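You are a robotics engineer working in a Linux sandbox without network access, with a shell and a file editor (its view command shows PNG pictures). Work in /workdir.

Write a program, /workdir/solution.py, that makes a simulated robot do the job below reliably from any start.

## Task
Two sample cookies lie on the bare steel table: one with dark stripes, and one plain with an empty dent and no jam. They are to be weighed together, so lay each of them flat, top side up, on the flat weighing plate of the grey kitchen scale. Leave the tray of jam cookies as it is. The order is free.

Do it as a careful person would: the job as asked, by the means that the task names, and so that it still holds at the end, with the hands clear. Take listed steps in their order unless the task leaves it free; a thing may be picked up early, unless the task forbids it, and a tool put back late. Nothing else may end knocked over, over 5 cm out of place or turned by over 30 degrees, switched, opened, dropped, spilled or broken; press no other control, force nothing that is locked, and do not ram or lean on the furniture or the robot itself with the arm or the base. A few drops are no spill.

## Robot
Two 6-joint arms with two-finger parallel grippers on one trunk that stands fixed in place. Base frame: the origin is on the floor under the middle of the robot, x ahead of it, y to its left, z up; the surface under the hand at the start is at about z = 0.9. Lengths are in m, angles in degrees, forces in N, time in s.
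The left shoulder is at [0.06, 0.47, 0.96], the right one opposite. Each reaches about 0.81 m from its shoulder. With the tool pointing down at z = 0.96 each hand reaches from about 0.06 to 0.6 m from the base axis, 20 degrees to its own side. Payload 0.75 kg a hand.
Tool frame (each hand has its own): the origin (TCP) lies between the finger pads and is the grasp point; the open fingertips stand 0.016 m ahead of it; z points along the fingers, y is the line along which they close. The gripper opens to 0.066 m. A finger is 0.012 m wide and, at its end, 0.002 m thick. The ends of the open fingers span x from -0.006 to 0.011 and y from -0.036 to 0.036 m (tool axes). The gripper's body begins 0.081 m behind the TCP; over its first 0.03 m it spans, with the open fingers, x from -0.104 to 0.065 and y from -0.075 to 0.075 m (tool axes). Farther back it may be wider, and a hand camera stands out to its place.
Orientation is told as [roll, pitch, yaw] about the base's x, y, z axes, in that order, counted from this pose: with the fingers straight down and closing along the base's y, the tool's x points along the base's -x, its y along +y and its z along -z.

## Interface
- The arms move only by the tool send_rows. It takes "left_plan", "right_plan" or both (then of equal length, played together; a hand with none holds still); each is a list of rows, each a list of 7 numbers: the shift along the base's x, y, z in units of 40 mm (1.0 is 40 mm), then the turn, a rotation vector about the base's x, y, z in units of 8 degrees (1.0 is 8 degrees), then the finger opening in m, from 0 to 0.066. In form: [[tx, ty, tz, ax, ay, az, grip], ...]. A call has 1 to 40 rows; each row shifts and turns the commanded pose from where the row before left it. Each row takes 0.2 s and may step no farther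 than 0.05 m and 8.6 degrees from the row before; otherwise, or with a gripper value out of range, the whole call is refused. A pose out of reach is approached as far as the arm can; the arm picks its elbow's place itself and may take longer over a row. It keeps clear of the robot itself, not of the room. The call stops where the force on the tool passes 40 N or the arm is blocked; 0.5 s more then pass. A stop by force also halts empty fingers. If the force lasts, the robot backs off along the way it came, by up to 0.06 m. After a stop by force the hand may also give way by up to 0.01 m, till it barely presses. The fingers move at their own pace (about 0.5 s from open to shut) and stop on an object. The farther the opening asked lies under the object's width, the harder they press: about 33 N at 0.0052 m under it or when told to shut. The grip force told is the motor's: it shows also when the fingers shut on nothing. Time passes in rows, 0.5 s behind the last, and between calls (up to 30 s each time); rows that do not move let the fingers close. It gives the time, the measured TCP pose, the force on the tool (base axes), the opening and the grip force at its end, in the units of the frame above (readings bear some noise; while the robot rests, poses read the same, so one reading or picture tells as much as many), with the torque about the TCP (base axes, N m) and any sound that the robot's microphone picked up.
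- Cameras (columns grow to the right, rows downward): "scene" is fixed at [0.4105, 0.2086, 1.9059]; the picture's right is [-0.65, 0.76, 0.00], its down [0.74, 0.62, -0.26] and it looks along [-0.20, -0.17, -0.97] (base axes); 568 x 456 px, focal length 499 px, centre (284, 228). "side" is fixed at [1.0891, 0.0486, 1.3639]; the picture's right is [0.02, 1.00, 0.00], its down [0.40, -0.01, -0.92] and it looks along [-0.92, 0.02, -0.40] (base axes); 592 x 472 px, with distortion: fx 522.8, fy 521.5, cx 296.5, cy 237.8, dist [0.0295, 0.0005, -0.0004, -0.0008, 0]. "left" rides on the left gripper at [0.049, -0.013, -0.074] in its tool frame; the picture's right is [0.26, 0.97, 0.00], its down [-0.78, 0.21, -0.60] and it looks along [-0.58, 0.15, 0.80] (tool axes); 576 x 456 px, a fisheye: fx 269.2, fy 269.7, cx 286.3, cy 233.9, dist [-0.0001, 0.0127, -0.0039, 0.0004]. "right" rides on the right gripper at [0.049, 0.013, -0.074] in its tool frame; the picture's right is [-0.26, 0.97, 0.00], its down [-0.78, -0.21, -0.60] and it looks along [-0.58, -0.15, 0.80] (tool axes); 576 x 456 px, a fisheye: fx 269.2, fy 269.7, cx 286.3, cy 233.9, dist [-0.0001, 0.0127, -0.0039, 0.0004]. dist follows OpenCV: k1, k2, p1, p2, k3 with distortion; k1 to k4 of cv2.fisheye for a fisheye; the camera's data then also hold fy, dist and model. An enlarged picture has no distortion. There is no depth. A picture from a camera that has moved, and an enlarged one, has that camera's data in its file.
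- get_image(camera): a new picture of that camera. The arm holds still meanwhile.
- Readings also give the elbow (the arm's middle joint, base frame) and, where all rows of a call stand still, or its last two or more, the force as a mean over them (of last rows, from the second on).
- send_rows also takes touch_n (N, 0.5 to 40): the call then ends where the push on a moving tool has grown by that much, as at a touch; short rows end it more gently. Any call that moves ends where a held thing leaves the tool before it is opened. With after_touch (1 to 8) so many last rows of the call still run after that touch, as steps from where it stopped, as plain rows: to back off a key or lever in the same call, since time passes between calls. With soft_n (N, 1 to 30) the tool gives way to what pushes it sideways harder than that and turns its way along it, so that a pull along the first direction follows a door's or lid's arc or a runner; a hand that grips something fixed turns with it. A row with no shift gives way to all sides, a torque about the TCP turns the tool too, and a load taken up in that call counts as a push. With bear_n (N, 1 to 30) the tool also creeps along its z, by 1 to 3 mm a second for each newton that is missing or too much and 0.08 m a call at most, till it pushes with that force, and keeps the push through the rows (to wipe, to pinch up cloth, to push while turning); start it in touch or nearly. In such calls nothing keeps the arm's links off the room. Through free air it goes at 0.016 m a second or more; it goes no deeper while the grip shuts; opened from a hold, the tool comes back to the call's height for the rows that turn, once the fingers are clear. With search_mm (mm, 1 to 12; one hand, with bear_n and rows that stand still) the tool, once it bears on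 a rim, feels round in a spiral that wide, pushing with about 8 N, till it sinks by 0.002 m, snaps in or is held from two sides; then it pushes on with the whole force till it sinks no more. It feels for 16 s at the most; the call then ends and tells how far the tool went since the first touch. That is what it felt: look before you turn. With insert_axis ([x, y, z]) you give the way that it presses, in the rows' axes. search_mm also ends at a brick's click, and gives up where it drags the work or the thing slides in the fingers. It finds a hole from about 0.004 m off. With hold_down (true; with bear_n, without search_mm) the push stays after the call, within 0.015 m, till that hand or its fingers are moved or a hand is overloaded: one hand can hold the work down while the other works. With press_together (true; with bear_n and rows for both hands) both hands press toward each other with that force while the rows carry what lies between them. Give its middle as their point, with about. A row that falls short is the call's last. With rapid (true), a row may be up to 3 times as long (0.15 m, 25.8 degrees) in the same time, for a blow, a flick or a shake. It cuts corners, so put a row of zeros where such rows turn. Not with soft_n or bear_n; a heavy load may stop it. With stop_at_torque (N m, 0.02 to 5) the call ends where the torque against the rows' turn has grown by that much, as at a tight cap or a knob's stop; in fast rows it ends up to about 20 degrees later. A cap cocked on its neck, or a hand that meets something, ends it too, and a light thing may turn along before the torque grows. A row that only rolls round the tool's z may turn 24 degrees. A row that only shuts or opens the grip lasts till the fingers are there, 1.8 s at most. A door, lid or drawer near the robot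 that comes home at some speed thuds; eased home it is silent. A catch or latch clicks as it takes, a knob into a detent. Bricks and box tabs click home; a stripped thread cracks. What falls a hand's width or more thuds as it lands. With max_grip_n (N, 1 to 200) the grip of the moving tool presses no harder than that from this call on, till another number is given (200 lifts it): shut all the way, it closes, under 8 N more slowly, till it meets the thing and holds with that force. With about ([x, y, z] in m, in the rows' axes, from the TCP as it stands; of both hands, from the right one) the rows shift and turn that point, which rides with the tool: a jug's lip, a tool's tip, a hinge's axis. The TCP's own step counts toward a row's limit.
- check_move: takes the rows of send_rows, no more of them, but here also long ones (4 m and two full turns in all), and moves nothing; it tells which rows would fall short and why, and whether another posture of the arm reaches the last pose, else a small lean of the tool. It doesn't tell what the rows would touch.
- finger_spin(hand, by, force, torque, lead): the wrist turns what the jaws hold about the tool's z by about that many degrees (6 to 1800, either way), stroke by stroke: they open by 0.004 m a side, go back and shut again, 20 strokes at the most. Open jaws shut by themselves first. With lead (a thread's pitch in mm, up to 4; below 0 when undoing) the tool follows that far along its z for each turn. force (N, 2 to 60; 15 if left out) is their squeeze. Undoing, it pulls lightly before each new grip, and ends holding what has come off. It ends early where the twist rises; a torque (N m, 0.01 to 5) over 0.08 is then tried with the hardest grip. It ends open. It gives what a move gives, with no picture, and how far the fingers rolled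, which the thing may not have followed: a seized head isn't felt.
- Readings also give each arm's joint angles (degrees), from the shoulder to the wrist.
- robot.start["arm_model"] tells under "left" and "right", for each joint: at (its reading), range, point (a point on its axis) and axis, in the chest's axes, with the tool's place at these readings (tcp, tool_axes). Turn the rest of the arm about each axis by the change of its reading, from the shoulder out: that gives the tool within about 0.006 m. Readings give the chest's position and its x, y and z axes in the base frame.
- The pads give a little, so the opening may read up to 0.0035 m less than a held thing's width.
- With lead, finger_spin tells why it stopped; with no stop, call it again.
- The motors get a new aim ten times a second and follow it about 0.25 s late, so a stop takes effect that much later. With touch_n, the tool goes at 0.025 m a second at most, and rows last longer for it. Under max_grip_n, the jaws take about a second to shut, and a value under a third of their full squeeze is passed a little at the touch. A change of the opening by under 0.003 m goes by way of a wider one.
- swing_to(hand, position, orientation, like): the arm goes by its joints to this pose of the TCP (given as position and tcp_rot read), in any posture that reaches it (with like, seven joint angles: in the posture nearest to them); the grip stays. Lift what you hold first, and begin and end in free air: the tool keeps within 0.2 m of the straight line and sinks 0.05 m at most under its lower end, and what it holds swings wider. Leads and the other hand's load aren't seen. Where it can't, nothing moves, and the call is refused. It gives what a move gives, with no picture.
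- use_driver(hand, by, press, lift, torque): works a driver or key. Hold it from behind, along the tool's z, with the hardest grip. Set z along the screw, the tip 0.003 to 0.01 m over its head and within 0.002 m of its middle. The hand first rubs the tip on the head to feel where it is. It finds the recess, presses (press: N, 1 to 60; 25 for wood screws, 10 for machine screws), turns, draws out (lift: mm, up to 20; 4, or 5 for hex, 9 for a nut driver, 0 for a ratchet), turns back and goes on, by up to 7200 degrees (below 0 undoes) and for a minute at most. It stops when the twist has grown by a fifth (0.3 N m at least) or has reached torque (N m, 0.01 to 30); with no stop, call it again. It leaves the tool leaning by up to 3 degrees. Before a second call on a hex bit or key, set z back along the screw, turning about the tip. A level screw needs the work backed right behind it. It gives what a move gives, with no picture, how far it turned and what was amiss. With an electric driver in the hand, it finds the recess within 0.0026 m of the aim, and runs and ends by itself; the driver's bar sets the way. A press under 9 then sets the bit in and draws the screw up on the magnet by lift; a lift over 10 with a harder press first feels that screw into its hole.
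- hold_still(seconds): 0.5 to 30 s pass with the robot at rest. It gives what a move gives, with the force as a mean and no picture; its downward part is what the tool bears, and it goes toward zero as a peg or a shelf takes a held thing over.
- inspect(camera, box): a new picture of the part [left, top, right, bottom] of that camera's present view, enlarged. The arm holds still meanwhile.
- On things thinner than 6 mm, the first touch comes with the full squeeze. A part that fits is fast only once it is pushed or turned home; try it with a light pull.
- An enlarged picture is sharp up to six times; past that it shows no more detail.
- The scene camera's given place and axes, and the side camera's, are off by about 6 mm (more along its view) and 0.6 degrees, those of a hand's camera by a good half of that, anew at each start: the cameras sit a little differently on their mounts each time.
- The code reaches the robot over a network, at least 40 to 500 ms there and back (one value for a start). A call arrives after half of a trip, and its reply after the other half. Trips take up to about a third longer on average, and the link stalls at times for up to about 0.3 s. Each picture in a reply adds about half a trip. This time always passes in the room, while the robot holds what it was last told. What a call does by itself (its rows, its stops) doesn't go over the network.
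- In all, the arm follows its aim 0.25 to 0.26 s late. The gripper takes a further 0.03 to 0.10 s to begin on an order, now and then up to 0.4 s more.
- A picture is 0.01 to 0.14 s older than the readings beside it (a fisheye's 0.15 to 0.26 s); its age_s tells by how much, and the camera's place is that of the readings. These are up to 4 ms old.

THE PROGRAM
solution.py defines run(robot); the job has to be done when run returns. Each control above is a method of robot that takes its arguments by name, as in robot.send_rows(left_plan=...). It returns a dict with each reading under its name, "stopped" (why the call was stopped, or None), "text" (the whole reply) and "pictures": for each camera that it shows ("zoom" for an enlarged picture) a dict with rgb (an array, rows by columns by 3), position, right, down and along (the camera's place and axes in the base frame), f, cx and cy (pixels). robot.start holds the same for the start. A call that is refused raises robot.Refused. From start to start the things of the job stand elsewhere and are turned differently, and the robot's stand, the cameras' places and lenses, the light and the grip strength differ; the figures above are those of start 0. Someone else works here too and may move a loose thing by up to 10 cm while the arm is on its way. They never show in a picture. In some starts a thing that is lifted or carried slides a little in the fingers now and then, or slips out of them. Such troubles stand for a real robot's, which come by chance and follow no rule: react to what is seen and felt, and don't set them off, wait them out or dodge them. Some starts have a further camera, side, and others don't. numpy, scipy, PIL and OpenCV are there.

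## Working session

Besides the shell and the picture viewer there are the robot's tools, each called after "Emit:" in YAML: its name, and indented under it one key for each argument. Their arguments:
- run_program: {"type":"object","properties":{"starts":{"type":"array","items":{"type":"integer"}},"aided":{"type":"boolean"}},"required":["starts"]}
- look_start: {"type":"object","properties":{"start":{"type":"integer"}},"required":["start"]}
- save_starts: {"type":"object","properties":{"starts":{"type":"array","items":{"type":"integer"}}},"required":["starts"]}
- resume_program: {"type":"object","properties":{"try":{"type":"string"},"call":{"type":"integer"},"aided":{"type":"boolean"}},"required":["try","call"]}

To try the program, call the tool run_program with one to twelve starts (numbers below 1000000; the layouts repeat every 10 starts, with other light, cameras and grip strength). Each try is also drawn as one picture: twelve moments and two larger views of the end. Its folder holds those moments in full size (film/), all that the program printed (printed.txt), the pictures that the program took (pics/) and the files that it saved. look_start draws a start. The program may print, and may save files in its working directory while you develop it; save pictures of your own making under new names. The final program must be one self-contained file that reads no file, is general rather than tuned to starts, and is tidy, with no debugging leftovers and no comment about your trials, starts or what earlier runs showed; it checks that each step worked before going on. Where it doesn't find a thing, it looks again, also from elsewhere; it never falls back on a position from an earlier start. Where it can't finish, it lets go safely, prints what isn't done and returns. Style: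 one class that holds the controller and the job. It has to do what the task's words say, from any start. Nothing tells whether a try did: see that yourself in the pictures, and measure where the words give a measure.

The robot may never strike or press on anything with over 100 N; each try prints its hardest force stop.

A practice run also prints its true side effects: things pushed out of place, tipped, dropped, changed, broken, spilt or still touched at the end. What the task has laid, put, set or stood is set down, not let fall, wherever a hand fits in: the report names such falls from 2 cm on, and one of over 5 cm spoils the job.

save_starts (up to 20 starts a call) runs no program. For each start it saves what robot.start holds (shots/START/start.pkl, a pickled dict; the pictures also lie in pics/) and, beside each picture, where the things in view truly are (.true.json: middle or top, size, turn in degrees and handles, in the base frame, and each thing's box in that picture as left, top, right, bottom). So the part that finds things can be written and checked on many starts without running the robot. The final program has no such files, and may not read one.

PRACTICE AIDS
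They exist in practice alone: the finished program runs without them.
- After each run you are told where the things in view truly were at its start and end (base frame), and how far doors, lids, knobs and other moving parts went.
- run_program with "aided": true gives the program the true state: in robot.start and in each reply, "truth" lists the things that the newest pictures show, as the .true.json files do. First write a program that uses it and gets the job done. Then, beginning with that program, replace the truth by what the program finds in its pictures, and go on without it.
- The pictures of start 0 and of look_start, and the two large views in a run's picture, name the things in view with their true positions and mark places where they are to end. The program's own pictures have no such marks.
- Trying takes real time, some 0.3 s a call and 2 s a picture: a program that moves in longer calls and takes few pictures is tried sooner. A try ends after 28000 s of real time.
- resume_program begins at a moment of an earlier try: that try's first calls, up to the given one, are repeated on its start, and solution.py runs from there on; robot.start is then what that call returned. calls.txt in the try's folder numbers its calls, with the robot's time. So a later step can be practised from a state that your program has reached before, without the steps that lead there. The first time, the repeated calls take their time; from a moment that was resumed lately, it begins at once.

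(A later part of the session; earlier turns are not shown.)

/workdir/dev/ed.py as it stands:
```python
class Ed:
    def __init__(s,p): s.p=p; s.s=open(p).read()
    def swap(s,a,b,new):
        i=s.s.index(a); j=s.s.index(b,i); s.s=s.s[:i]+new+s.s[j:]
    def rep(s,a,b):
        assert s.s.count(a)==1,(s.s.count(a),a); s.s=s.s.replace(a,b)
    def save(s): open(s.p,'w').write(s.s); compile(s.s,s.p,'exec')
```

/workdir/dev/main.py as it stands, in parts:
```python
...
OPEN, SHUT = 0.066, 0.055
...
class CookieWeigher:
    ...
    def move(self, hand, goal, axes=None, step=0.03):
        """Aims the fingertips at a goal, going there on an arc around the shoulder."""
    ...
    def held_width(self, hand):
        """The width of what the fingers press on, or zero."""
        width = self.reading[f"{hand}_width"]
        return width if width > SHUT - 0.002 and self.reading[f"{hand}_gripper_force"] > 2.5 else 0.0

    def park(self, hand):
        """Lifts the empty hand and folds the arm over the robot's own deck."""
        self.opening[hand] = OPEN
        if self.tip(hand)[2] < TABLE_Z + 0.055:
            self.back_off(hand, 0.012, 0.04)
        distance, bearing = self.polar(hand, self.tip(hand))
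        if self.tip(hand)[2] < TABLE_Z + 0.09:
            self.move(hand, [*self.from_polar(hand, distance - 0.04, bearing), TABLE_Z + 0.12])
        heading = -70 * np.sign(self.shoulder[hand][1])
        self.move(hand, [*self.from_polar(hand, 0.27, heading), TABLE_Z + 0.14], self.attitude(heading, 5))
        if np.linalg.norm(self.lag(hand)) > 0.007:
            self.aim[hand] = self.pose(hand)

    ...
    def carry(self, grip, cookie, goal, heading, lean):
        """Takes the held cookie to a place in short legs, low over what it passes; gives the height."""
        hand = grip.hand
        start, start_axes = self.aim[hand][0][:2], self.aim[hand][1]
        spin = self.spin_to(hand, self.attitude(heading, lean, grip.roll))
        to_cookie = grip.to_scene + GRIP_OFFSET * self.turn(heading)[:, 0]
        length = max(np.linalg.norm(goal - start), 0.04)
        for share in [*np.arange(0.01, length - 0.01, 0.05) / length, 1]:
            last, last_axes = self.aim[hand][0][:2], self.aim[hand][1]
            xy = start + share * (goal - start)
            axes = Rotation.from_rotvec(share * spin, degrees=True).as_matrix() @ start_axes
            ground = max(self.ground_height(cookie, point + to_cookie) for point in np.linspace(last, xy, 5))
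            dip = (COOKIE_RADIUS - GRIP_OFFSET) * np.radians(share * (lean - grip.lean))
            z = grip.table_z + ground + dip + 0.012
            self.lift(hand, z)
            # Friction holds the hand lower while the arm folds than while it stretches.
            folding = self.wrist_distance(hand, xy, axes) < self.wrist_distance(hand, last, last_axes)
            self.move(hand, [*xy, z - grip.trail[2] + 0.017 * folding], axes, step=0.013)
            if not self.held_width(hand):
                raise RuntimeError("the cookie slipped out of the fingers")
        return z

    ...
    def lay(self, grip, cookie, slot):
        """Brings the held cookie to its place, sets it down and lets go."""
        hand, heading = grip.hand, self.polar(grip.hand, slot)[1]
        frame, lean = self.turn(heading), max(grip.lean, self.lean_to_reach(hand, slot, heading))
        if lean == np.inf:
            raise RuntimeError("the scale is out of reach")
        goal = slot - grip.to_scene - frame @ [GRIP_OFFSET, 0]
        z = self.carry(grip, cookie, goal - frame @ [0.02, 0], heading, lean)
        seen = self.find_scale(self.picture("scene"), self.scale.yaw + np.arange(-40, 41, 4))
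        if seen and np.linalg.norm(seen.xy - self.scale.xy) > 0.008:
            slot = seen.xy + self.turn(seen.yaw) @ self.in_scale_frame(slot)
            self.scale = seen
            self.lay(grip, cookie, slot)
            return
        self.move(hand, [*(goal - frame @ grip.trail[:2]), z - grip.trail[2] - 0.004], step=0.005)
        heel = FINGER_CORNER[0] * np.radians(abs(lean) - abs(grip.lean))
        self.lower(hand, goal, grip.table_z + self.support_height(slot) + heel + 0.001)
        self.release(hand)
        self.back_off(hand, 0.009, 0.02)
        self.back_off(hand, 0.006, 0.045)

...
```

Emit:
run_program:
  starts: [108,109,60,61,62,63,64,65,66,67,75,79]
  aided: true

```text
start 108: the program ran to its end; ended at 224 s after 160 calls; force stops 0; side effects: none; picture: runs/030_start108/film.png
truly, at the start (base frame, m): striped cookie middle [0.332, 0.22, 0.91], turned -111.0 degrees; kitchen scale pan top [0.408, 0.0, 0.918], turned -90.0 degrees; plain test cookie middle [0.329, -0.181, 0.91], turned 115.0 degrees; kitchen scale tare button middle [0.304, -0.055, 0.919], slid to -0.0 (shut 0.0, open 0.002); kitchen scale middle [0.39, 0.0, 0.909], turned -90.0 degrees; jam cookie middle [0.608, 0.159, 0.913], turned 128.0 degrees; jam cookie middle [0.61, 0.245, 0.912], turned 18.0 degrees; jam cookie middle [0.604, 0.048, 0.913], turned -115.0 degrees; jam cookie middle [0.598, -0.159, 0.913], turned -45.0 degrees; jam cookie middle [0.608, -0.059, 0.913], turned -63.0 degrees; jam cookie middle [0.61, -0.267, 0.913], turned 56.0 degrees; jam cookie middle [0.706, 0.153, 0.913], turned 180.0 degrees
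truly, at the end (base frame, m): striped cookie middle [0.381, 0.029, 0.928], turned -97.0 degrees; kitchen scale pan top [0.408, 0.0, 0.918], turned -90.0 degrees; plain test cookie middle [0.439, -0.026, 0.928], turned 140.0 degrees; kitchen scale tare button middle [0.304, -0.055, 0.919], slid to -0.0 (shut 0.0, open 0.002); kitchen scale middle [0.39, 0.0, 0.909], turned -90.0 degrees
truly, parts that move: kitchen scale tare button slides from 0 (shut) to 2 (open) mm: -0 at the start, -0 to -0 on the way, -0 at the end
The right hand starts over: stopped in row 3 (right hand): the held thing left the tool; the commanded pose is now the measured one
The left hand starts over: stopped in row 3 (left hand): the held thing left the tool; the commanded pose is now the measured one
Both sample cookies lie on the weighing plate.

start 109: the program ran to its end; ended at 167 s after 108 calls; force stops 0; side effects: none; picture: runs/030_start109/film.png
truly, at the start (base frame, m): striped cookie middle [0.476, 0.165, 0.91], turned 153.0 degrees; kitchen scale pan top [0.458, 0.0, 0.918], turned -90.0 degrees; plain test cookie middle [0.447, -0.308, 0.91], turned 93.0 degrees; kitchen scale tare button middle [0.354, -0.055, 0.919], slid to -0.0 (shut 0.0, open 0.002); kitchen scale middle [0.44, 0.0, 0.909], turned -90.0 degrees; jam cookie middle [0.65, 0.934, 1.045], turned 99.0 degrees; jam cookie middle [0.651, 0.924, 0.969], turned -65.0 degrees; jam cookie middle [0.658, 0.917, 0.893], turned -126.0 degrees; jam cookie middle [0.648, -0.159, 0.913], turned -45.0 degrees; jam cookie middle [0.658, -0.059, 0.913], turned -63.0 degrees
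truly, at the end (base frame, m): striped cookie middle [0.439, 0.026, 0.928], turned 132.0 degrees; kitchen scale pan top [0.458, 0.0, 0.918], turned -90.0 degrees; plain test cookie middle [0.483, -0.03, 0.928], turned 123.0 degrees; kitchen scale tare button middle [0.354, -0.055, 0.919], slid to -0.0 (shut 0.0, open 0.002); kitchen scale middle [0.44, 0.0, 0.909], turned -90.0 degrees
truly, parts that move: kitchen scale tare button slides from 0 (shut) to 2 (open) mm: -0 at the start, -0 to -0 on the way, -0 at the end
The left hand starts over: the table under the fingers is not bare
Both sample cookies lie on the weighing plate.

start 60: the program ran to its end; ended at 141 s after 99 calls; force stops 0; side effects: none; picture: runs/030_start60/film.png
truly, at the start (base frame, m): striped cookie middle [0.332, 0.397, 0.91], turned -44.0 degrees; kitchen scale pan top [0.408, 0.05, 0.918], turned -90.0 degrees; plain test cookie middle [0.379, -0.228, 0.91], turned 142.0 degrees; kitchen scale tare button middle [0.304, -0.005, 0.919], slid to -0.0 (shut 0.0, open 0.002); kitchen scale middle [0.39, 0.05, 0.909], turned -90.0 degrees; jam cookie middle [0.608, 0.209, 0.913], turned 128.0 degrees; jam cookie middle [0.604, 0.098, 0.913], turned -115.0 degrees; jam cookie middle [0.598, -0.109, 0.913], turned -45.0 degrees; jam cookie middle [0.61, 0.295, 0.912], turned 18.0 degrees; jam cookie middle [0.608, -0.009, 0.913], turned -63.0 degrees; jam cookie middle [0.61, -0.217, 0.913], turned 56.0 degrees; jam cookie middle [0.706, 0.203, 0.913], turned 180.0 degrees; jam cookie middle [0.71, 0.094, 0.913], turned -5.0 degrees; jam cookie middle [0.706, -0.09, 0.913], turned 58.0 degrees
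truly, at the end (base frame, m): striped cookie middle [0.442, 0.072, 0.928], turned -83.0 degrees; kitchen scale pan top [0.408, 0.05, 0.918], turned -90.0 degrees; plain test cookie middle [0.389, 0.03, 0.928], turned 140.0 degrees; kitchen scale tare button middle [0.304, -0.005, 0.919], slid to -0.0 (shut 0.0, open 0.002); kitchen scale middle [0.39, 0.05, 0.909], turned -90.0 degrees
truly, parts that move: kitchen scale tare button slides from 0 (shut) to 2 (open) mm: -0 at the start, -0 to -0 on the way, -0 at the end
Both sample cookies lie on the weighing plate.

start 61: the program ran to its end; ended at 168 s after 126 calls; force stops 0; side effects: none; picture: runs/030_start61/film.png
truly, at the start (base frame, m): striped cookie middle [0.424, 0.185, 0.91], turned 165.0 degrees; kitchen scale pan top [0.408, 0.0, 0.918], turned -90.0 degrees; plain test cookie middle [0.384, -0.227, 0.91], turned -58.0 degrees; kitchen scale tare button middle [0.304, -0.055, 0.919], slid to -0.0 (shut 0.0, open 0.002); kitchen scale middle [0.39, 0.0, 0.909], turned -90.0 degrees; jam cookie middle [0.598, -0.159, 0.913], turned -45.0 degrees; jam cookie middle [0.608, -0.059, 0.913], turned -63.0 degrees; jam cookie middle [0.604, 0.048, 0.913], turned -115.0 degrees; jam cookie middle [0.61, -0.267, 0.913], turned 56.0 degrees; jam cookie middle [0.603, 1.026, 0.97], turned 133.0 degrees; jam cookie middle [0.718, 0.943, 1.045], turned 97.0 degrees
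truly, at the end (base frame, m): striped cookie middle [0.39, 0.028, 0.928], turned 159.0 degrees; kitchen scale pan top [0.408, -0.001, 0.918], turned -90.0 degrees; plain test cookie middle [0.433, -0.028, 0.928], turned -39.0 degrees; kitchen scale tare button middle [0.304, -0.055, 0.919], slid to -0.0 (shut 0.0, open 0.002); kitchen scale middle [0.39, 0.0, 0.909], turned -90.0 degrees
truly, parts that move: kitchen scale tare button slides from 0 (shut) to 2 (open) mm: -0 at the start, -0 to -0 on the way, -0 at the end
The right hand starts over: the cookie slipped out of the fingers
Both sample cookies lie on the weighing plate.

start 62: the program ran to its end; ended at 131 s after 102 calls; force stops 0; side effects: none; picture: runs/030_start62/film.png
truly, at the start (base frame, m): striped cookie middle [0.395, 0.268, 0.91], turned 98.0 degrees; kitchen scale pan top [0.458, 0.05, 0.918], turned -90.0 degrees; plain test cookie middle [0.437, -0.243, 0.91], turned 120.0 degrees; kitchen scale tare button middle [0.354, -0.005, 0.919], slid to -0.0 (shut 0.0, open 0.002); kitchen scale middle [0.44, 0.05, 0.909], turned -90.0 degrees; jam cookie middle [0.658, 0.209, 0.913], turned 128.0 degrees; jam cookie middle [0.654, 0.098, 0.913], turned -115.0 degrees; jam cookie middle [0.66, 0.295, 0.912], turned 18.0 degrees; jam cookie middle [0.658, -0.009, 0.913], turned -63.0 degrees; jam cookie middle [0.648, -0.109, 0.913], turned -45.0 degrees
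truly, at the end (base frame, m): striped cookie middle [0.486, 0.077, 0.928], turned 86.0 degrees; kitchen scale pan top [0.458, 0.05, 0.918], turned -90.0 degrees; plain test cookie middle [0.43, 0.016, 0.928], turned 145.0 degrees; kitchen scale tare button middle [0.354, -0.005, 0.919], slid to -0.0 (shut 0.0, open 0.002); kitchen scale middle [0.44, 0.05, 0.909], turned -90.0 degrees
truly, parts that move: kitchen scale tare button slides from 0 (shut) to 2 (open) mm: -0 at the start, -0 to -0 on the way, -0 at the end
Both sample cookies lie on the weighing plate.

start 63: the program ran to its end; ended at 136 s after 104 calls; force stops 0; side effects: none; picture: runs/030_start63/film.png
truly, at the start (base frame, m): striped cookie middle [0.366, 0.32, 0.91], turned 134.0 degrees; kitchen scale pan top [0.458, 0.0, 0.918], turned -90.0 degrees; plain test cookie middle [0.405, -0.325, 0.91], turned 167.0 degrees; kitchen scale tare button middle [0.354, -0.055, 0.919], slid to -0.0 (shut 0.0, open 0.002); kitchen scale middle [0.44, 0.0, 0.909], turned -90.0 degrees; jam cookie middle [0.658, 0.159, 0.913], turned 128.0 degrees; jam cookie middle [0.648, -0.159, 0.913], turned -45.0 degrees; jam cookie middle [0.66, 0.245, 0.912], turned 18.0 degrees; jam cookie middle [0.654, 0.048, 0.913], turned -115.0 degrees; jam cookie middle [0.66, -0.267, 0.913], turned 56.0 degrees; jam cookie middle [0.658, -0.059, 0.913], turned -63.0 degrees
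truly, at the end (base frame, m): striped cookie middle [0.485, 0.021, 0.928], turned 101.0 degrees; kitchen scale pan top [0.457, 0.0, 0.918], turned -90.0 degrees; plain test cookie middle [0.435, -0.035, 0.928], turned -169.0 degrees; kitchen scale tare button middle [0.353, -0.055, 0.919], slid to -0.0 (shut 0.0, open 0.002); kitchen scale middle [0.439, 0.0, 0.909], turned -90.0 degrees
truly, parts that move: kitchen scale tare button slides from 0 (shut) to 2 (open) mm: -0 at the start, -0 to -0 on the way, -0 at the end
Both sample cookies lie on the weighing plate.

start 64: the program ran to its end; ended at 165 s after 115 calls; force stops 0; side effects: none; picture: runs/030_start64/film.png
truly, at the start (base frame, m): striped cookie middle [0.377, 0.222, 0.91], turned 29.0 degrees; kitchen scale pan top [0.408, 0.0, 0.918], turned -90.0 degrees; plain test cookie middle [0.361, -0.162, 0.91], turned -149.0 degrees; kitchen scale tare button middle [0.304, -0.055, 0.919], slid to -0.0 (shut 0.0, open 0.002); kitchen scale middle [0.39, 0.0, 0.909], turned -90.0 degrees; jam cookie middle [0.608, 0.159, 0.913], turned 128.0 degrees; jam cookie middle [0.604, 0.048, 0.913], turned -115.0 degrees; jam cookie middle [0.61, 0.245, 0.912], turned 18.0 degrees; jam cookie middle [0.598, -0.159, 0.913], turned -45.0 degrees; jam cookie middle [0.608, -0.059, 0.913], turned -63.0 degrees; jam cookie middle [0.61, -0.267, 0.913], turned 56.0 degrees; jam cookie middle [0.706, 0.153, 0.913], turned 180.0 degrees; jam cookie middle [0.71, 0.044, 0.913], turned -5.0 degrees; jam cookie middle [0.716, 0.251, 0.913], turned -85.0 degrees
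truly, at the end (base frame, m): striped cookie middle [0.435, 0.026, 0.928], turned 12.0 degrees; kitchen scale pan top [0.408, 0.0, 0.918], turned -90.0 degrees; plain test cookie middle [0.378, -0.022, 0.928], turned -136.0 degrees; kitchen scale tare button middle [0.304, -0.055, 0.919], slid to -0.0 (shut 0.0, open 0.002); kitchen scale middle [0.39, 0.0, 0.909], turned -90.0 degrees
truly, parts that move: kitchen scale tare button slides from 0 (shut) to 2 (open) mm: -0 at the start, -0 to -0 on the way, -0 at the end
The right hand starts over: the plain cookie is not under the hand
Both sample cookies lie on the weighing plate.

start 65: the program ran to its end; ended at 223 s after 146 calls; force stops 0; side effects: none; picture: runs/030_start65/film.png
truly, at the start (base frame, m): striped cookie middle [0.454, 0.326, 0.91], turned 10.0 degrees; kitchen scale pan top [0.458, 0.05, 0.918], turned -90.0 degrees; plain test cookie middle [0.526, -0.129, 0.91], turned 114.0 degrees; kitchen scale tare button middle [0.354, -0.005, 0.919], slid to -0.0 (shut 0.0, open 0.002); kitchen scale middle [0.44, 0.05, 0.909], turned -90.0 degrees; jam cookie middle [0.648, -0.109, 0.913], turned -45.0 degrees; jam cookie middle [0.658, -0.009, 0.913], turned -63.0 degrees; jam cookie middle [0.658, 0.209, 0.913], turned 128.0 degrees; jam cookie middle [0.66, 0.295, 0.912], turned 18.0 degrees; jam cookie middle [0.654, 0.098, 0.913], turned -115.0 degrees; jam cookie middle [0.66, -0.217, 0.913], turned 56.0 degrees
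truly, at the end (base frame, m): striped cookie middle [0.485, 0.074, 0.928], turned -37.0 degrees; kitchen scale pan top [0.457, 0.05, 0.918], turned -90.0 degrees; plain test cookie middle [0.433, 0.024, 0.928], turned 132.0 degrees; kitchen scale tare button middle [0.353, -0.005, 0.919], slid to -0.0 (shut 0.0, open 0.002); kitchen scale middle [0.439, 0.05, 0.909], turned -90.0 degrees
truly, parts that move: kitchen scale tare button slides from 0 (shut) to 2 (open) mm: -0 at the start, -0 to -0 on the way, -0 at the end
The left hand starts over: the table under the fingers is not bare
Both sample cookies lie on the weighing plate.

start 66: the program ran to its end; ended at 144 s after 98 calls; force stops 0; side effects: none; picture: runs/030_start66/film.png
truly, at the start (base frame, m): striped cookie middle [0.298, 0.286, 0.91], turned -135.0 degrees; kitchen scale pan top [0.408, 0.0, 0.918], turned -90.0 degrees; plain test cookie middle [0.347, -0.165, 0.91], turned 141.0 degrees; kitchen scale tare button middle [0.304, -0.055, 0.919], slid to -0.0 (shut 0.0, open 0.002); kitchen scale middle [0.39, 0.0, 0.909], turned -90.0 degrees; jam cookie middle [0.608, 0.159, 0.913], turned 128.0 degrees; jam cookie middle [0.61, 0.245, 0.912], turned 18.0 degrees; jam cookie middle [0.604, 0.048, 0.913], turned -115.0 degrees; jam cookie middle [0.608, -0.059, 0.913], turned -63.0 degrees; jam cookie middle [0.598, -0.159, 0.913], turned -45.0 degrees; jam cookie middle [0.706, 0.153, 0.913], turned 180.0 degrees; jam cookie middle [0.61, -0.267, 0.913], turned 56.0 degrees; jam cookie middle [0.716, 0.251, 0.913], turned -85.0 degrees
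truly, at the end (base frame, m): striped cookie middle [0.386, 0.026, 0.928], turned -150.0 degrees; kitchen scale pan top [0.408, 0.0, 0.918], turned -90.0 degrees; plain test cookie middle [0.432, -0.029, 0.928], turned 143.0 degrees; kitchen scale tare button middle [0.304, -0.055, 0.919], slid to -0.0 (shut 0.0, open 0.002); kitchen scale middle [0.39, 0.0, 0.909], turned -90.0 degrees
truly, parts that move: kitchen scale tare button slides from 0 (shut) to 2 (open) mm: -0 at the start, -0 to -0 on the way, -0 at the end
Both sample cookies lie on the weighing plate.

start 67: the program ran to its end; ended at 139 s after 95 calls; force stops 0; side effects: none; picture: runs/030_start67/film.png
truly, at the start (base frame, m): striped cookie middle [0.353, 0.165, 0.91], turned 80.0 degrees; kitchen scale pan top [0.408, 0.0, 0.918], turned -90.0 degrees; plain test cookie middle [0.317, -0.309, 0.91], turned -13.0 degrees; kitchen scale tare button middle [0.304, -0.055, 0.919], slid to -0.0 (shut 0.0, open 0.002); kitchen scale middle [0.39, 0.0, 0.909], turned -90.0 degrees; jam cookie middle [0.598, -0.159, 0.913], turned -45.0 degrees; jam cookie middle [0.604, 0.048, 0.913], turned -115.0 degrees; jam cookie middle [0.61, -0.267, 0.913], turned 56.0 degrees; jam cookie middle [0.608, -0.059, 0.913], turned -63.0 degrees; jam cookie middle [0.608, 0.159, 0.913], turned 128.0 degrees; jam cookie middle [0.61, 0.245, 0.912], turned 18.0 degrees; jam cookie middle [0.706, -0.14, 0.913], turned 58.0 degrees
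truly, at the end (base frame, m): striped cookie middle [0.382, 0.028, 0.928], turned 77.0 degrees; kitchen scale pan top [0.408, 0.0, 0.918], turned -90.0 degrees; plain test cookie middle [0.434, -0.026, 0.928], turned 6.0 degrees; kitchen scale tare button middle [0.304, -0.055, 0.919], slid to -0.0 (shut 0.0, open 0.002); kitchen scale middle [0.39, 0.0, 0.909], turned -90.0 degrees
truly, parts that move: kitchen scale tare button slides from 0 (shut) to 2 (open) mm: -0 at the start, -0 to -0 on the way, -0 at the end
Both sample cookies lie on the weighing plate.

start 75: the program ran to its end; ended at 147 s after 101 calls; force stops 0; side effects: none; picture: runs/030_start75/film.png
truly, at the start (base frame, m): striped cookie middle [0.454, 0.326, 0.91], turned 10.0 degrees; kitchen scale pan top [0.458, 0.05, 0.918], turned -90.0 degrees; plain test cookie middle [0.526, -0.129, 0.91], turned 114.0 degrees; kitchen scale tare button middle [0.354, -0.005, 0.919], slid to -0.0 (shut 0.0, open 0.002); kitchen scale middle [0.44, 0.05, 0.909], turned -90.0 degrees; jam cookie middle [0.658, 0.209, 0.913], turned 128.0 degrees; jam cookie middle [0.654, 0.098, 0.913], turned -115.0 degrees; jam cookie middle [0.66, 0.295, 0.912], turned 18.0 degrees; jam cookie middle [0.648, -0.109, 0.913], turned -45.0 degrees; jam cookie middle [0.658, -0.009, 0.913], turned -63.0 degrees; jam cookie middle [0.66, -0.217, 0.913], turned 56.0 degrees
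truly, at the end (base frame, m): striped cookie middle [0.488, 0.079, 0.928], turned -6.0 degrees; kitchen scale pan top [0.457, 0.05, 0.918], turned -90.0 degrees; plain test cookie middle [0.44, 0.026, 0.928], turned 136.0 degrees; kitchen scale tare button middle [0.353, -0.005, 0.919], slid to -0.0 (shut 0.0, open 0.002); kitchen scale middle [0.439, 0.05, 0.909], turned -90.0 degrees
truly, parts that move: kitchen scale tare button slides from 0 (shut) to 2 (open) mm: -0 at the start, -0 to -0 on the way, -0 at the end
Both sample cookies lie on the weighing plate.

start 79: the program ran to its end; ended at 147 s after 103 calls; force stops 0; side effects: none; picture: runs/030_start79/film.png
truly, at the start (base frame, m): striped cookie middle [0.476, 0.165, 0.91], turned 153.0 degrees; kitchen scale pan top [0.458, 0.0, 0.918], turned -90.0 degrees; plain test cookie middle [0.447, -0.308, 0.91], turned 93.0 degrees; kitchen scale tare button middle [0.354, -0.055, 0.919], slid to -0.0 (shut 0.0, open 0.002); kitchen scale middle [0.44, 0.0, 0.909], turned -90.0 degrees; jam cookie middle [0.648, -0.159, 0.913], turned -45.0 degrees; jam cookie middle [0.65, 0.934, 1.045], turned 99.0 degrees; jam cookie middle [0.651, 0.924, 0.969], turned -65.0 degrees; jam cookie middle [0.658, -0.059, 0.913], turned -63.0 degrees; jam cookie middle [0.66, -0.267, 0.913], turned 56.0 degrees; jam cookie middle [0.658, 0.917, 0.893], turned -126.0 degrees; jam cookie middle [0.655, 0.925, 1.271], turned 89.0 degrees; jam cookie middle [0.654, 0.048, 0.913], turned -115.0 degrees
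truly, at the end (base frame, m): striped cookie middle [0.485, 0.031, 0.928], turned 142.0 degrees; kitchen scale pan top [0.458, 0.0, 0.918], turned -90.0 degrees; plain test cookie middle [0.433, -0.031, 0.928], turned 125.0 degrees; kitchen scale tare button middle [0.354, -0.055, 0.919], slid to -0.0 (shut 0.0, open 0.002); kitchen scale middle [0.44, 0.0, 0.909], turned -90.0 degrees
truly, parts that move: kitchen scale tare button slides from 0 (shut) to 2 (open) mm: -0 at the start, -0 to -0 on the way, -0 at the end
Both sample cookies lie on the weighing plate.
```

```bash
cd /workdir && python3 dev/res.py '030_*'; python3 dev/st8.py '02[1-8]_*' '030_*'; grep -h -B2 'not felt' runs/030_*/moves.txt | cut -c1-120
```

```text
== 030_start108 => P(-79,-181) S(-76,220)
 rP sw0 L-8 tr42 @25 z1.5 [64.9,64.3] dz-4..0 SLIP => P(17,-43) S(-76,220)
 rP sw0 L4 tr15 @61 z1.8 [65.3,64.8] dz-4..0 low0.5 F15 t0 w64.4 for(27,-30) => P(32,-26) S(-76,220)
 lS sw0 L-8 tr42 @103 z1.2 [65.3,65.0] dz-1..8 SLIP => P(32,-26) S(-72,149)
 lS sw0 L-8 tr26 @136 z2.5 [64.9,64.2] dz-3..2 low-2.4 F14 t0 w63.0 for(-26,29) => P(31,-26) S(-27,29)
== 030_start109 => P(-11,-308) S(18,165)
 rP sw0 L-4 tr42 @25 z0.9 [65.5,64.7] dz-4..-1 low-1.7 F16 t7 w63.8 for(27,-30) => P(24,-28) S(18,166)
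 FAIL call 58 S the table under the fingers is not bare => P(24,-28) S(35,260)
 lS sw0 L-8 tr42 @84 z1.5 [65.3,65.0] dz-10..6 low1.8 F12 t0 w62.5 for(-26,29) => P(25,-30) S(-19,26)
== 030_start60 => P(-29,-278) S(-76,347)
 lS sw0 L-8 tr42 @25 z1.2 [64.7,64.2] dz-4..0 low2.1 F17 t0 w62.5 for(27,30) => P(-29,-278) S(31,21)
 rP sw0 L-8 tr42 @73 z1.7 [64.7,64.5] dz-3..1 low3.0 F15 t0 w55.3 for(-26,-29) => P(-19,-20) S(34,22)
== 030_start61 => P(-24,-227) S(16,185)
 rP sw0 L-8 tr42 @25 z1.4 [65.1,64.8] dz0..0 SLIP => P(-12,-209) S(16,185)
 rP sw0 L-8 tr42 @54 z1.8 [65.0,64.8] dz-3..1 low0.8 F16 t0 w64.2 for(27,-30) => P(24,-26) S(16,186)
 lS sw0 L-8 tr42 @102 z1.3 [65.5,65.0] dz-3..0 low-0.1 F18 t0 w64.1 for(-27,31) => P(25,-27) S(-18,29)
== 030_start62 => P(-21,-293) S(-63,218)
 lS sw0 L-8 tr42 @25 z1.7 [65.3,65.0] dz-4..0 low2.1 F15 t1 w63.8 for(27,30) => P(-21,-293) S(28,27)
 rP sw0 L-4 tr42 @73 z1.4 [65.2,64.9] dz-3..-1 low-1.6 F13 t6 w64.4 for(-27,-30) => P(-28,-34) S(28,27)
== 030_start63 => P(-53,-325) S(-92,320)
 lS sw0 L-8 tr42 @25 z1.0 [65.4,64.8] dz-6..0 low3.0 F15 t6 w63.3 for(27,30) => P(-53,-325) S(28,21)
 rP sw0 L-8 tr42 @76 z1.2 [65.3,64.7] dz-5..0 low-0.0 F16 t3 w64.1 for(-28,-31) => P(-22,-35) S(28,21)
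== 030_start64 => P(-47,-162) S(-31,222)
 lS sw0 L-8 tr42 @25 z2.7 [65.6,64.9] dz-3..1 low-0.8 F13 t1 w63.1 for(27,30) => P(-47,-162) S(28,26)
 FAIL call 63 P the P cookie is not under the hand => P(17,-232) S(28,26)
 rP sw0 L-8 tr42 @89 z1.5 [65.6,64.8] dz-2..0 low-0.2 F11 t1 w64.2 for(-26,-29) => P(-30,-22) S(27,26)
== 030_start65 => P(68,-179) S(-4,276)
 FAIL call 7 S the table under the fingers is not bare => P(68,-179) S(-63,290)
 lS sw0 L-8 tr42 @32 z1.1 [65.2,65.1] dz-4..0 low3.6 F15 t2 w62.4 for(27,30) => P(68,-179) S(36,24)
 lS sw0 L12 tr19 @80 z-0.1 [65.2,65.3] dz-8..-4 low-1.5 F16 t0 w64.6 for(27,30) => P(69,-180) S(28,24)
 rP sw0 L8 tr4 @123 z0.7 [65.0,65.1] dz-6..7 low-2.0 F14 t1 w62.8 for(-26,-30) => P(-24,-26) S(28,24)
== 030_start66 => P(-61,-165) S(-110,286)
 rP sw0 L-8 tr42 @25 z1.9 [65.3,64.8] dz-3..2 low-1.5 F15 t2 w63.5 for(27,-30) => P(25,-29) S(-110,286)
 lS sw0 L-8 tr42 @72 z0.9 [65.6,65.0] dz-5..-1 low0.5 F15 t0 w64.3 for(-26,30) => P(24,-29) S(-22,26)
== 030_start67 => P(-91,-309) S(-55,165)
 rP sw0 L-8 tr42 @25 z1.1 [65.1,64.8] dz-5..1 low0.6 F14 t2 w64.1 for(27,-30) => P(26,-26) S(-55,165)
 lS sw0 L-8 tr42 @74 z1.7 [64.5,63.7] dz-2..2 low-0.5 F12 t0 w63.3 for(-27,30) => P(26,-26) S(-26,28)
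== 030_start75 => P(68,-179) S(-4,276)
 lS sw0 L-8 tr42 @25 z3.0 [63.9,63.6] dz-4..-1 low4.2 F16 t0 w62.1 for(27,30) => P(68,-179) S(31,30)
 rP sw0 L8 tr6 @73 z1.0 [64.1,63.2] dz-7..1 low-1.7 F17 t2 w62.8 for(-24,-28) => P(-17,-24) S(31,29)
== 030_start79 => P(-11,-308) S(18,165)
 lS sw0 L-6 tr28 @25 z1.7 [65.4,65.2] dz-7..5 low-2.0 F13 t3 w63.8 for(27,30) => P(-11,-308) S(27,31)
 rP sw0 L-8 tr42 @72 z1.5 [65.2,64.8] dz-3..3 low-1.7 F14 t2 w63.1 for(-25,-28) => P(-25,-31) S(27,31)
45
left 23 along 4.9 3.4 outward -1.7 3.3
right 22 along 2.6 3.8 outward 0.3 4.3
1,reach,lean,width,off,offlat [ 0.79 -3.14  0.3  -1.3   1.07  2.11] +- [0.9  1.34 0.16 0.29 0.45 1.03] 2.8
1,reach,lean,width,off,offlat [-0.83  0.5  -0.04 -0.04  0.08 -0.15] +- [1.25 1.87 0.23 0.41 0.64 1.44] 3.9
means [ 1.   0.   2.  -0.8  1.7 -0.1]
```

```bash
cd /workdir && grep -h 'lower' runs/030_*/res.txt | sed -E 's/.*w0=([0-9.]+).* w 0\.0([0-9]+)/\1>\2/' | tr '\n' ' '; PYTHONPATH=dev python3 - <<'E'
from ed import Ed
e=Ed('dev/main.py')
e.rep('''        self.move(hand, [*(goal - frame @ grip.trail[:2]), z - grip.trail[2] - 0.004], step=0.005)
''','''        # The narrower the grip has become, the farther the cookie stands out of the fingers.
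        goal -= frame[:, 0] * min(1.5 * (OPEN - self.held_width(hand)), 0.01)
        self.move(hand, [*(goal - frame @ grip.trail[:2]), z - grip.trail[2] - 0.004], step=0.005)
''')
e.save()
E
sed -n '/def lay(/,/def transfer/p' dev/main.py; grep -B12 -m2 'lower' runs/030_start65/moves.txt | cut -c1-130 | head -14
```

```text
64.5>644 63.1>63 64.4>638 62.8>625 63.2>625 56.5>553 64.7>642 64.6>641 64.6>638 64.7>644 64.2>633 64.6>641 64.4>631 64.5>642 64.2>624 64.8>646 63.4>628 63.6>635 65.2>643 64.7>641 63.9>633 62.9>621 63.2>628 64.6>638 63.8>631     def lay(self, grip, cookie, slot):
        """Brings the held cookie to its place, sets it down and lets go."""
        hand, heading = grip.hand, self.polar(grip.hand, slot)[1]
        frame, lean = self.turn(heading), max(grip.lean, self.lean_to_reach(hand, slot, heading))
        if lean == np.inf:
            raise RuntimeError("the scale is out of reach")
        goal = slot - grip.to_scene - frame @ [GRIP_OFFSET, 0]
        z = self.carry(grip, cookie, goal - frame @ [0.02, 0], heading, lean)
        seen = self.find_scale(self.picture("scene"), self.scale.yaw + np.arange(-40, 41, 4))
        if seen and np.linalg.norm(seen.xy - self.scale.xy) > 0.008:
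            slot = seen.xy + self.turn(seen.yaw) @ self.in_scale_frame(slot)
            self.scale = seen
            self.lay(grip, cookie, slot)
            return
        # The narrower the grip has become, the farther the cookie stands out of the fingers.
        goal -= frame[:, 0] * min(1.5 * (OPEN - self.held_width(hand)), 0.01)
        self.move(hand, [*(goal - frame @ grip.trail[:2]), z - grip.trail[2] - 0.004], step=0.005)
        heel = FINGER_CORNER[0] * np.radians(abs(lean) - abs(grip.lean))
        self.lower(hand, goal, grip.table_z + self.support_height(slot) + heel + 0.001)
        self.release(hand)
        self.back_off(hand, 0.009, 0.02)
        self.back_off(hand, 0.006, 0.045)

    def transfer(self, approach, cookie, slot):
40 67.5 l mv tip (437.4,181.0,29.6) lag (-5.4,1.7,-1.8) F [-17.   1.  -1.] roll -1.5 w 0.0644 17.0
41 68.4 l mv tip (439.0,178.7,36.2) lag (-2.7,0.8,-3.5) F [-16.   0.  -3.] roll -1.6 w 0.0644 16.5
42 70.5 l mv tip (452.5,132.0,30.5) lag (-3.5,2.2,-2.1) F [-21.   0.  -5.] roll -1.2 w 0.0642 19.3
43 71.5 l mv tip (452.6,132.1,36.7) lag (-3.5,2.4,-4.2) F [-11.   1.  -1.] roll -1.2 w 0.0642 19.3
44 72.9 l mv tip (460.7,97.6,30.5) lag (-4.8,1.5,-3.0) F [-21.   0.  -3.] roll -1.0 w 0.064 18.9
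##   carry dz [0, -1, -2, -3, -3, -4]
46 76.2 l mv tip (478.9,80.7,25.3) lag (-3.3,2.0,-4.2) F [-26.   1.  -5.] roll -1.0 w 0.0642 18.4
47 77.2 l mv tip (479.2,80.3,25.0) lag (-2.8,2.8,-2.5) F [-18.   1.  -1.] roll -1.0 w 0.0642 19.1
48 78.1 l mv tip (479.3,79.0,23.7) lag (-1.5,2.9,-1.8) F [11.  1.  7.] roll -1.0 w 0.0634 16.3
49 79.2 l mv tip (478.9,79.2,22.5) lag (-1.0,3.1,-1.0) F [9. 0. 7.] roll -1.0 w 0.0631 19.5
50 80.2 l mv tip (479.1,78.8,21.3) lag (0.1,3.2,-0.2) F [11.  0. 10.] roll -1.0 w 0.0628 17.9
51 81.1 l mv tip (479.3,78.6,21.3) lag (0.3,3.2,1.8) F [23.  1. 15.] roll -1.0 w 0.0624 17.6
##   lower 5 steps, w0=64.2 off (1.7,0.3) z (3.6) Fz 15.4 tilt 2 w 0.0624
--
```

```bash
cd /workdir && PYTHONPATH=dev python3 - <<'E'
from ed import Ed
e=Ed('dev/main.py')
e.rep('min(1.5 * (OPEN','min(2 * (OPEN')
e.rep('''            if not self.held_width(hand):
                raise RuntimeError("the cookie slipped out of the fingers")
''','''            self.check_hold(hand)
''')
e.rep('''z - grip.trail[2] - 0.004], step=0.005)
''','''z - grip.trail[2] - 0.004], step=0.005)
        self.check_hold(hand)
''')
e.rep('''    def park(self, hand):
''','''    def check_hold(self, hand):
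        if not self.held_width(hand):
            raise RuntimeError("the cookie slipped out of the fingers")

    def park(self, hand):
''')
e.save()
E
cp dev/main.py dev/main_v6.py; cp dev/main.py solution.py; grep -n -i -E 'truth|open\(|pickle|debug|start [0-9]' solution.py
```

```text
(no output)
```

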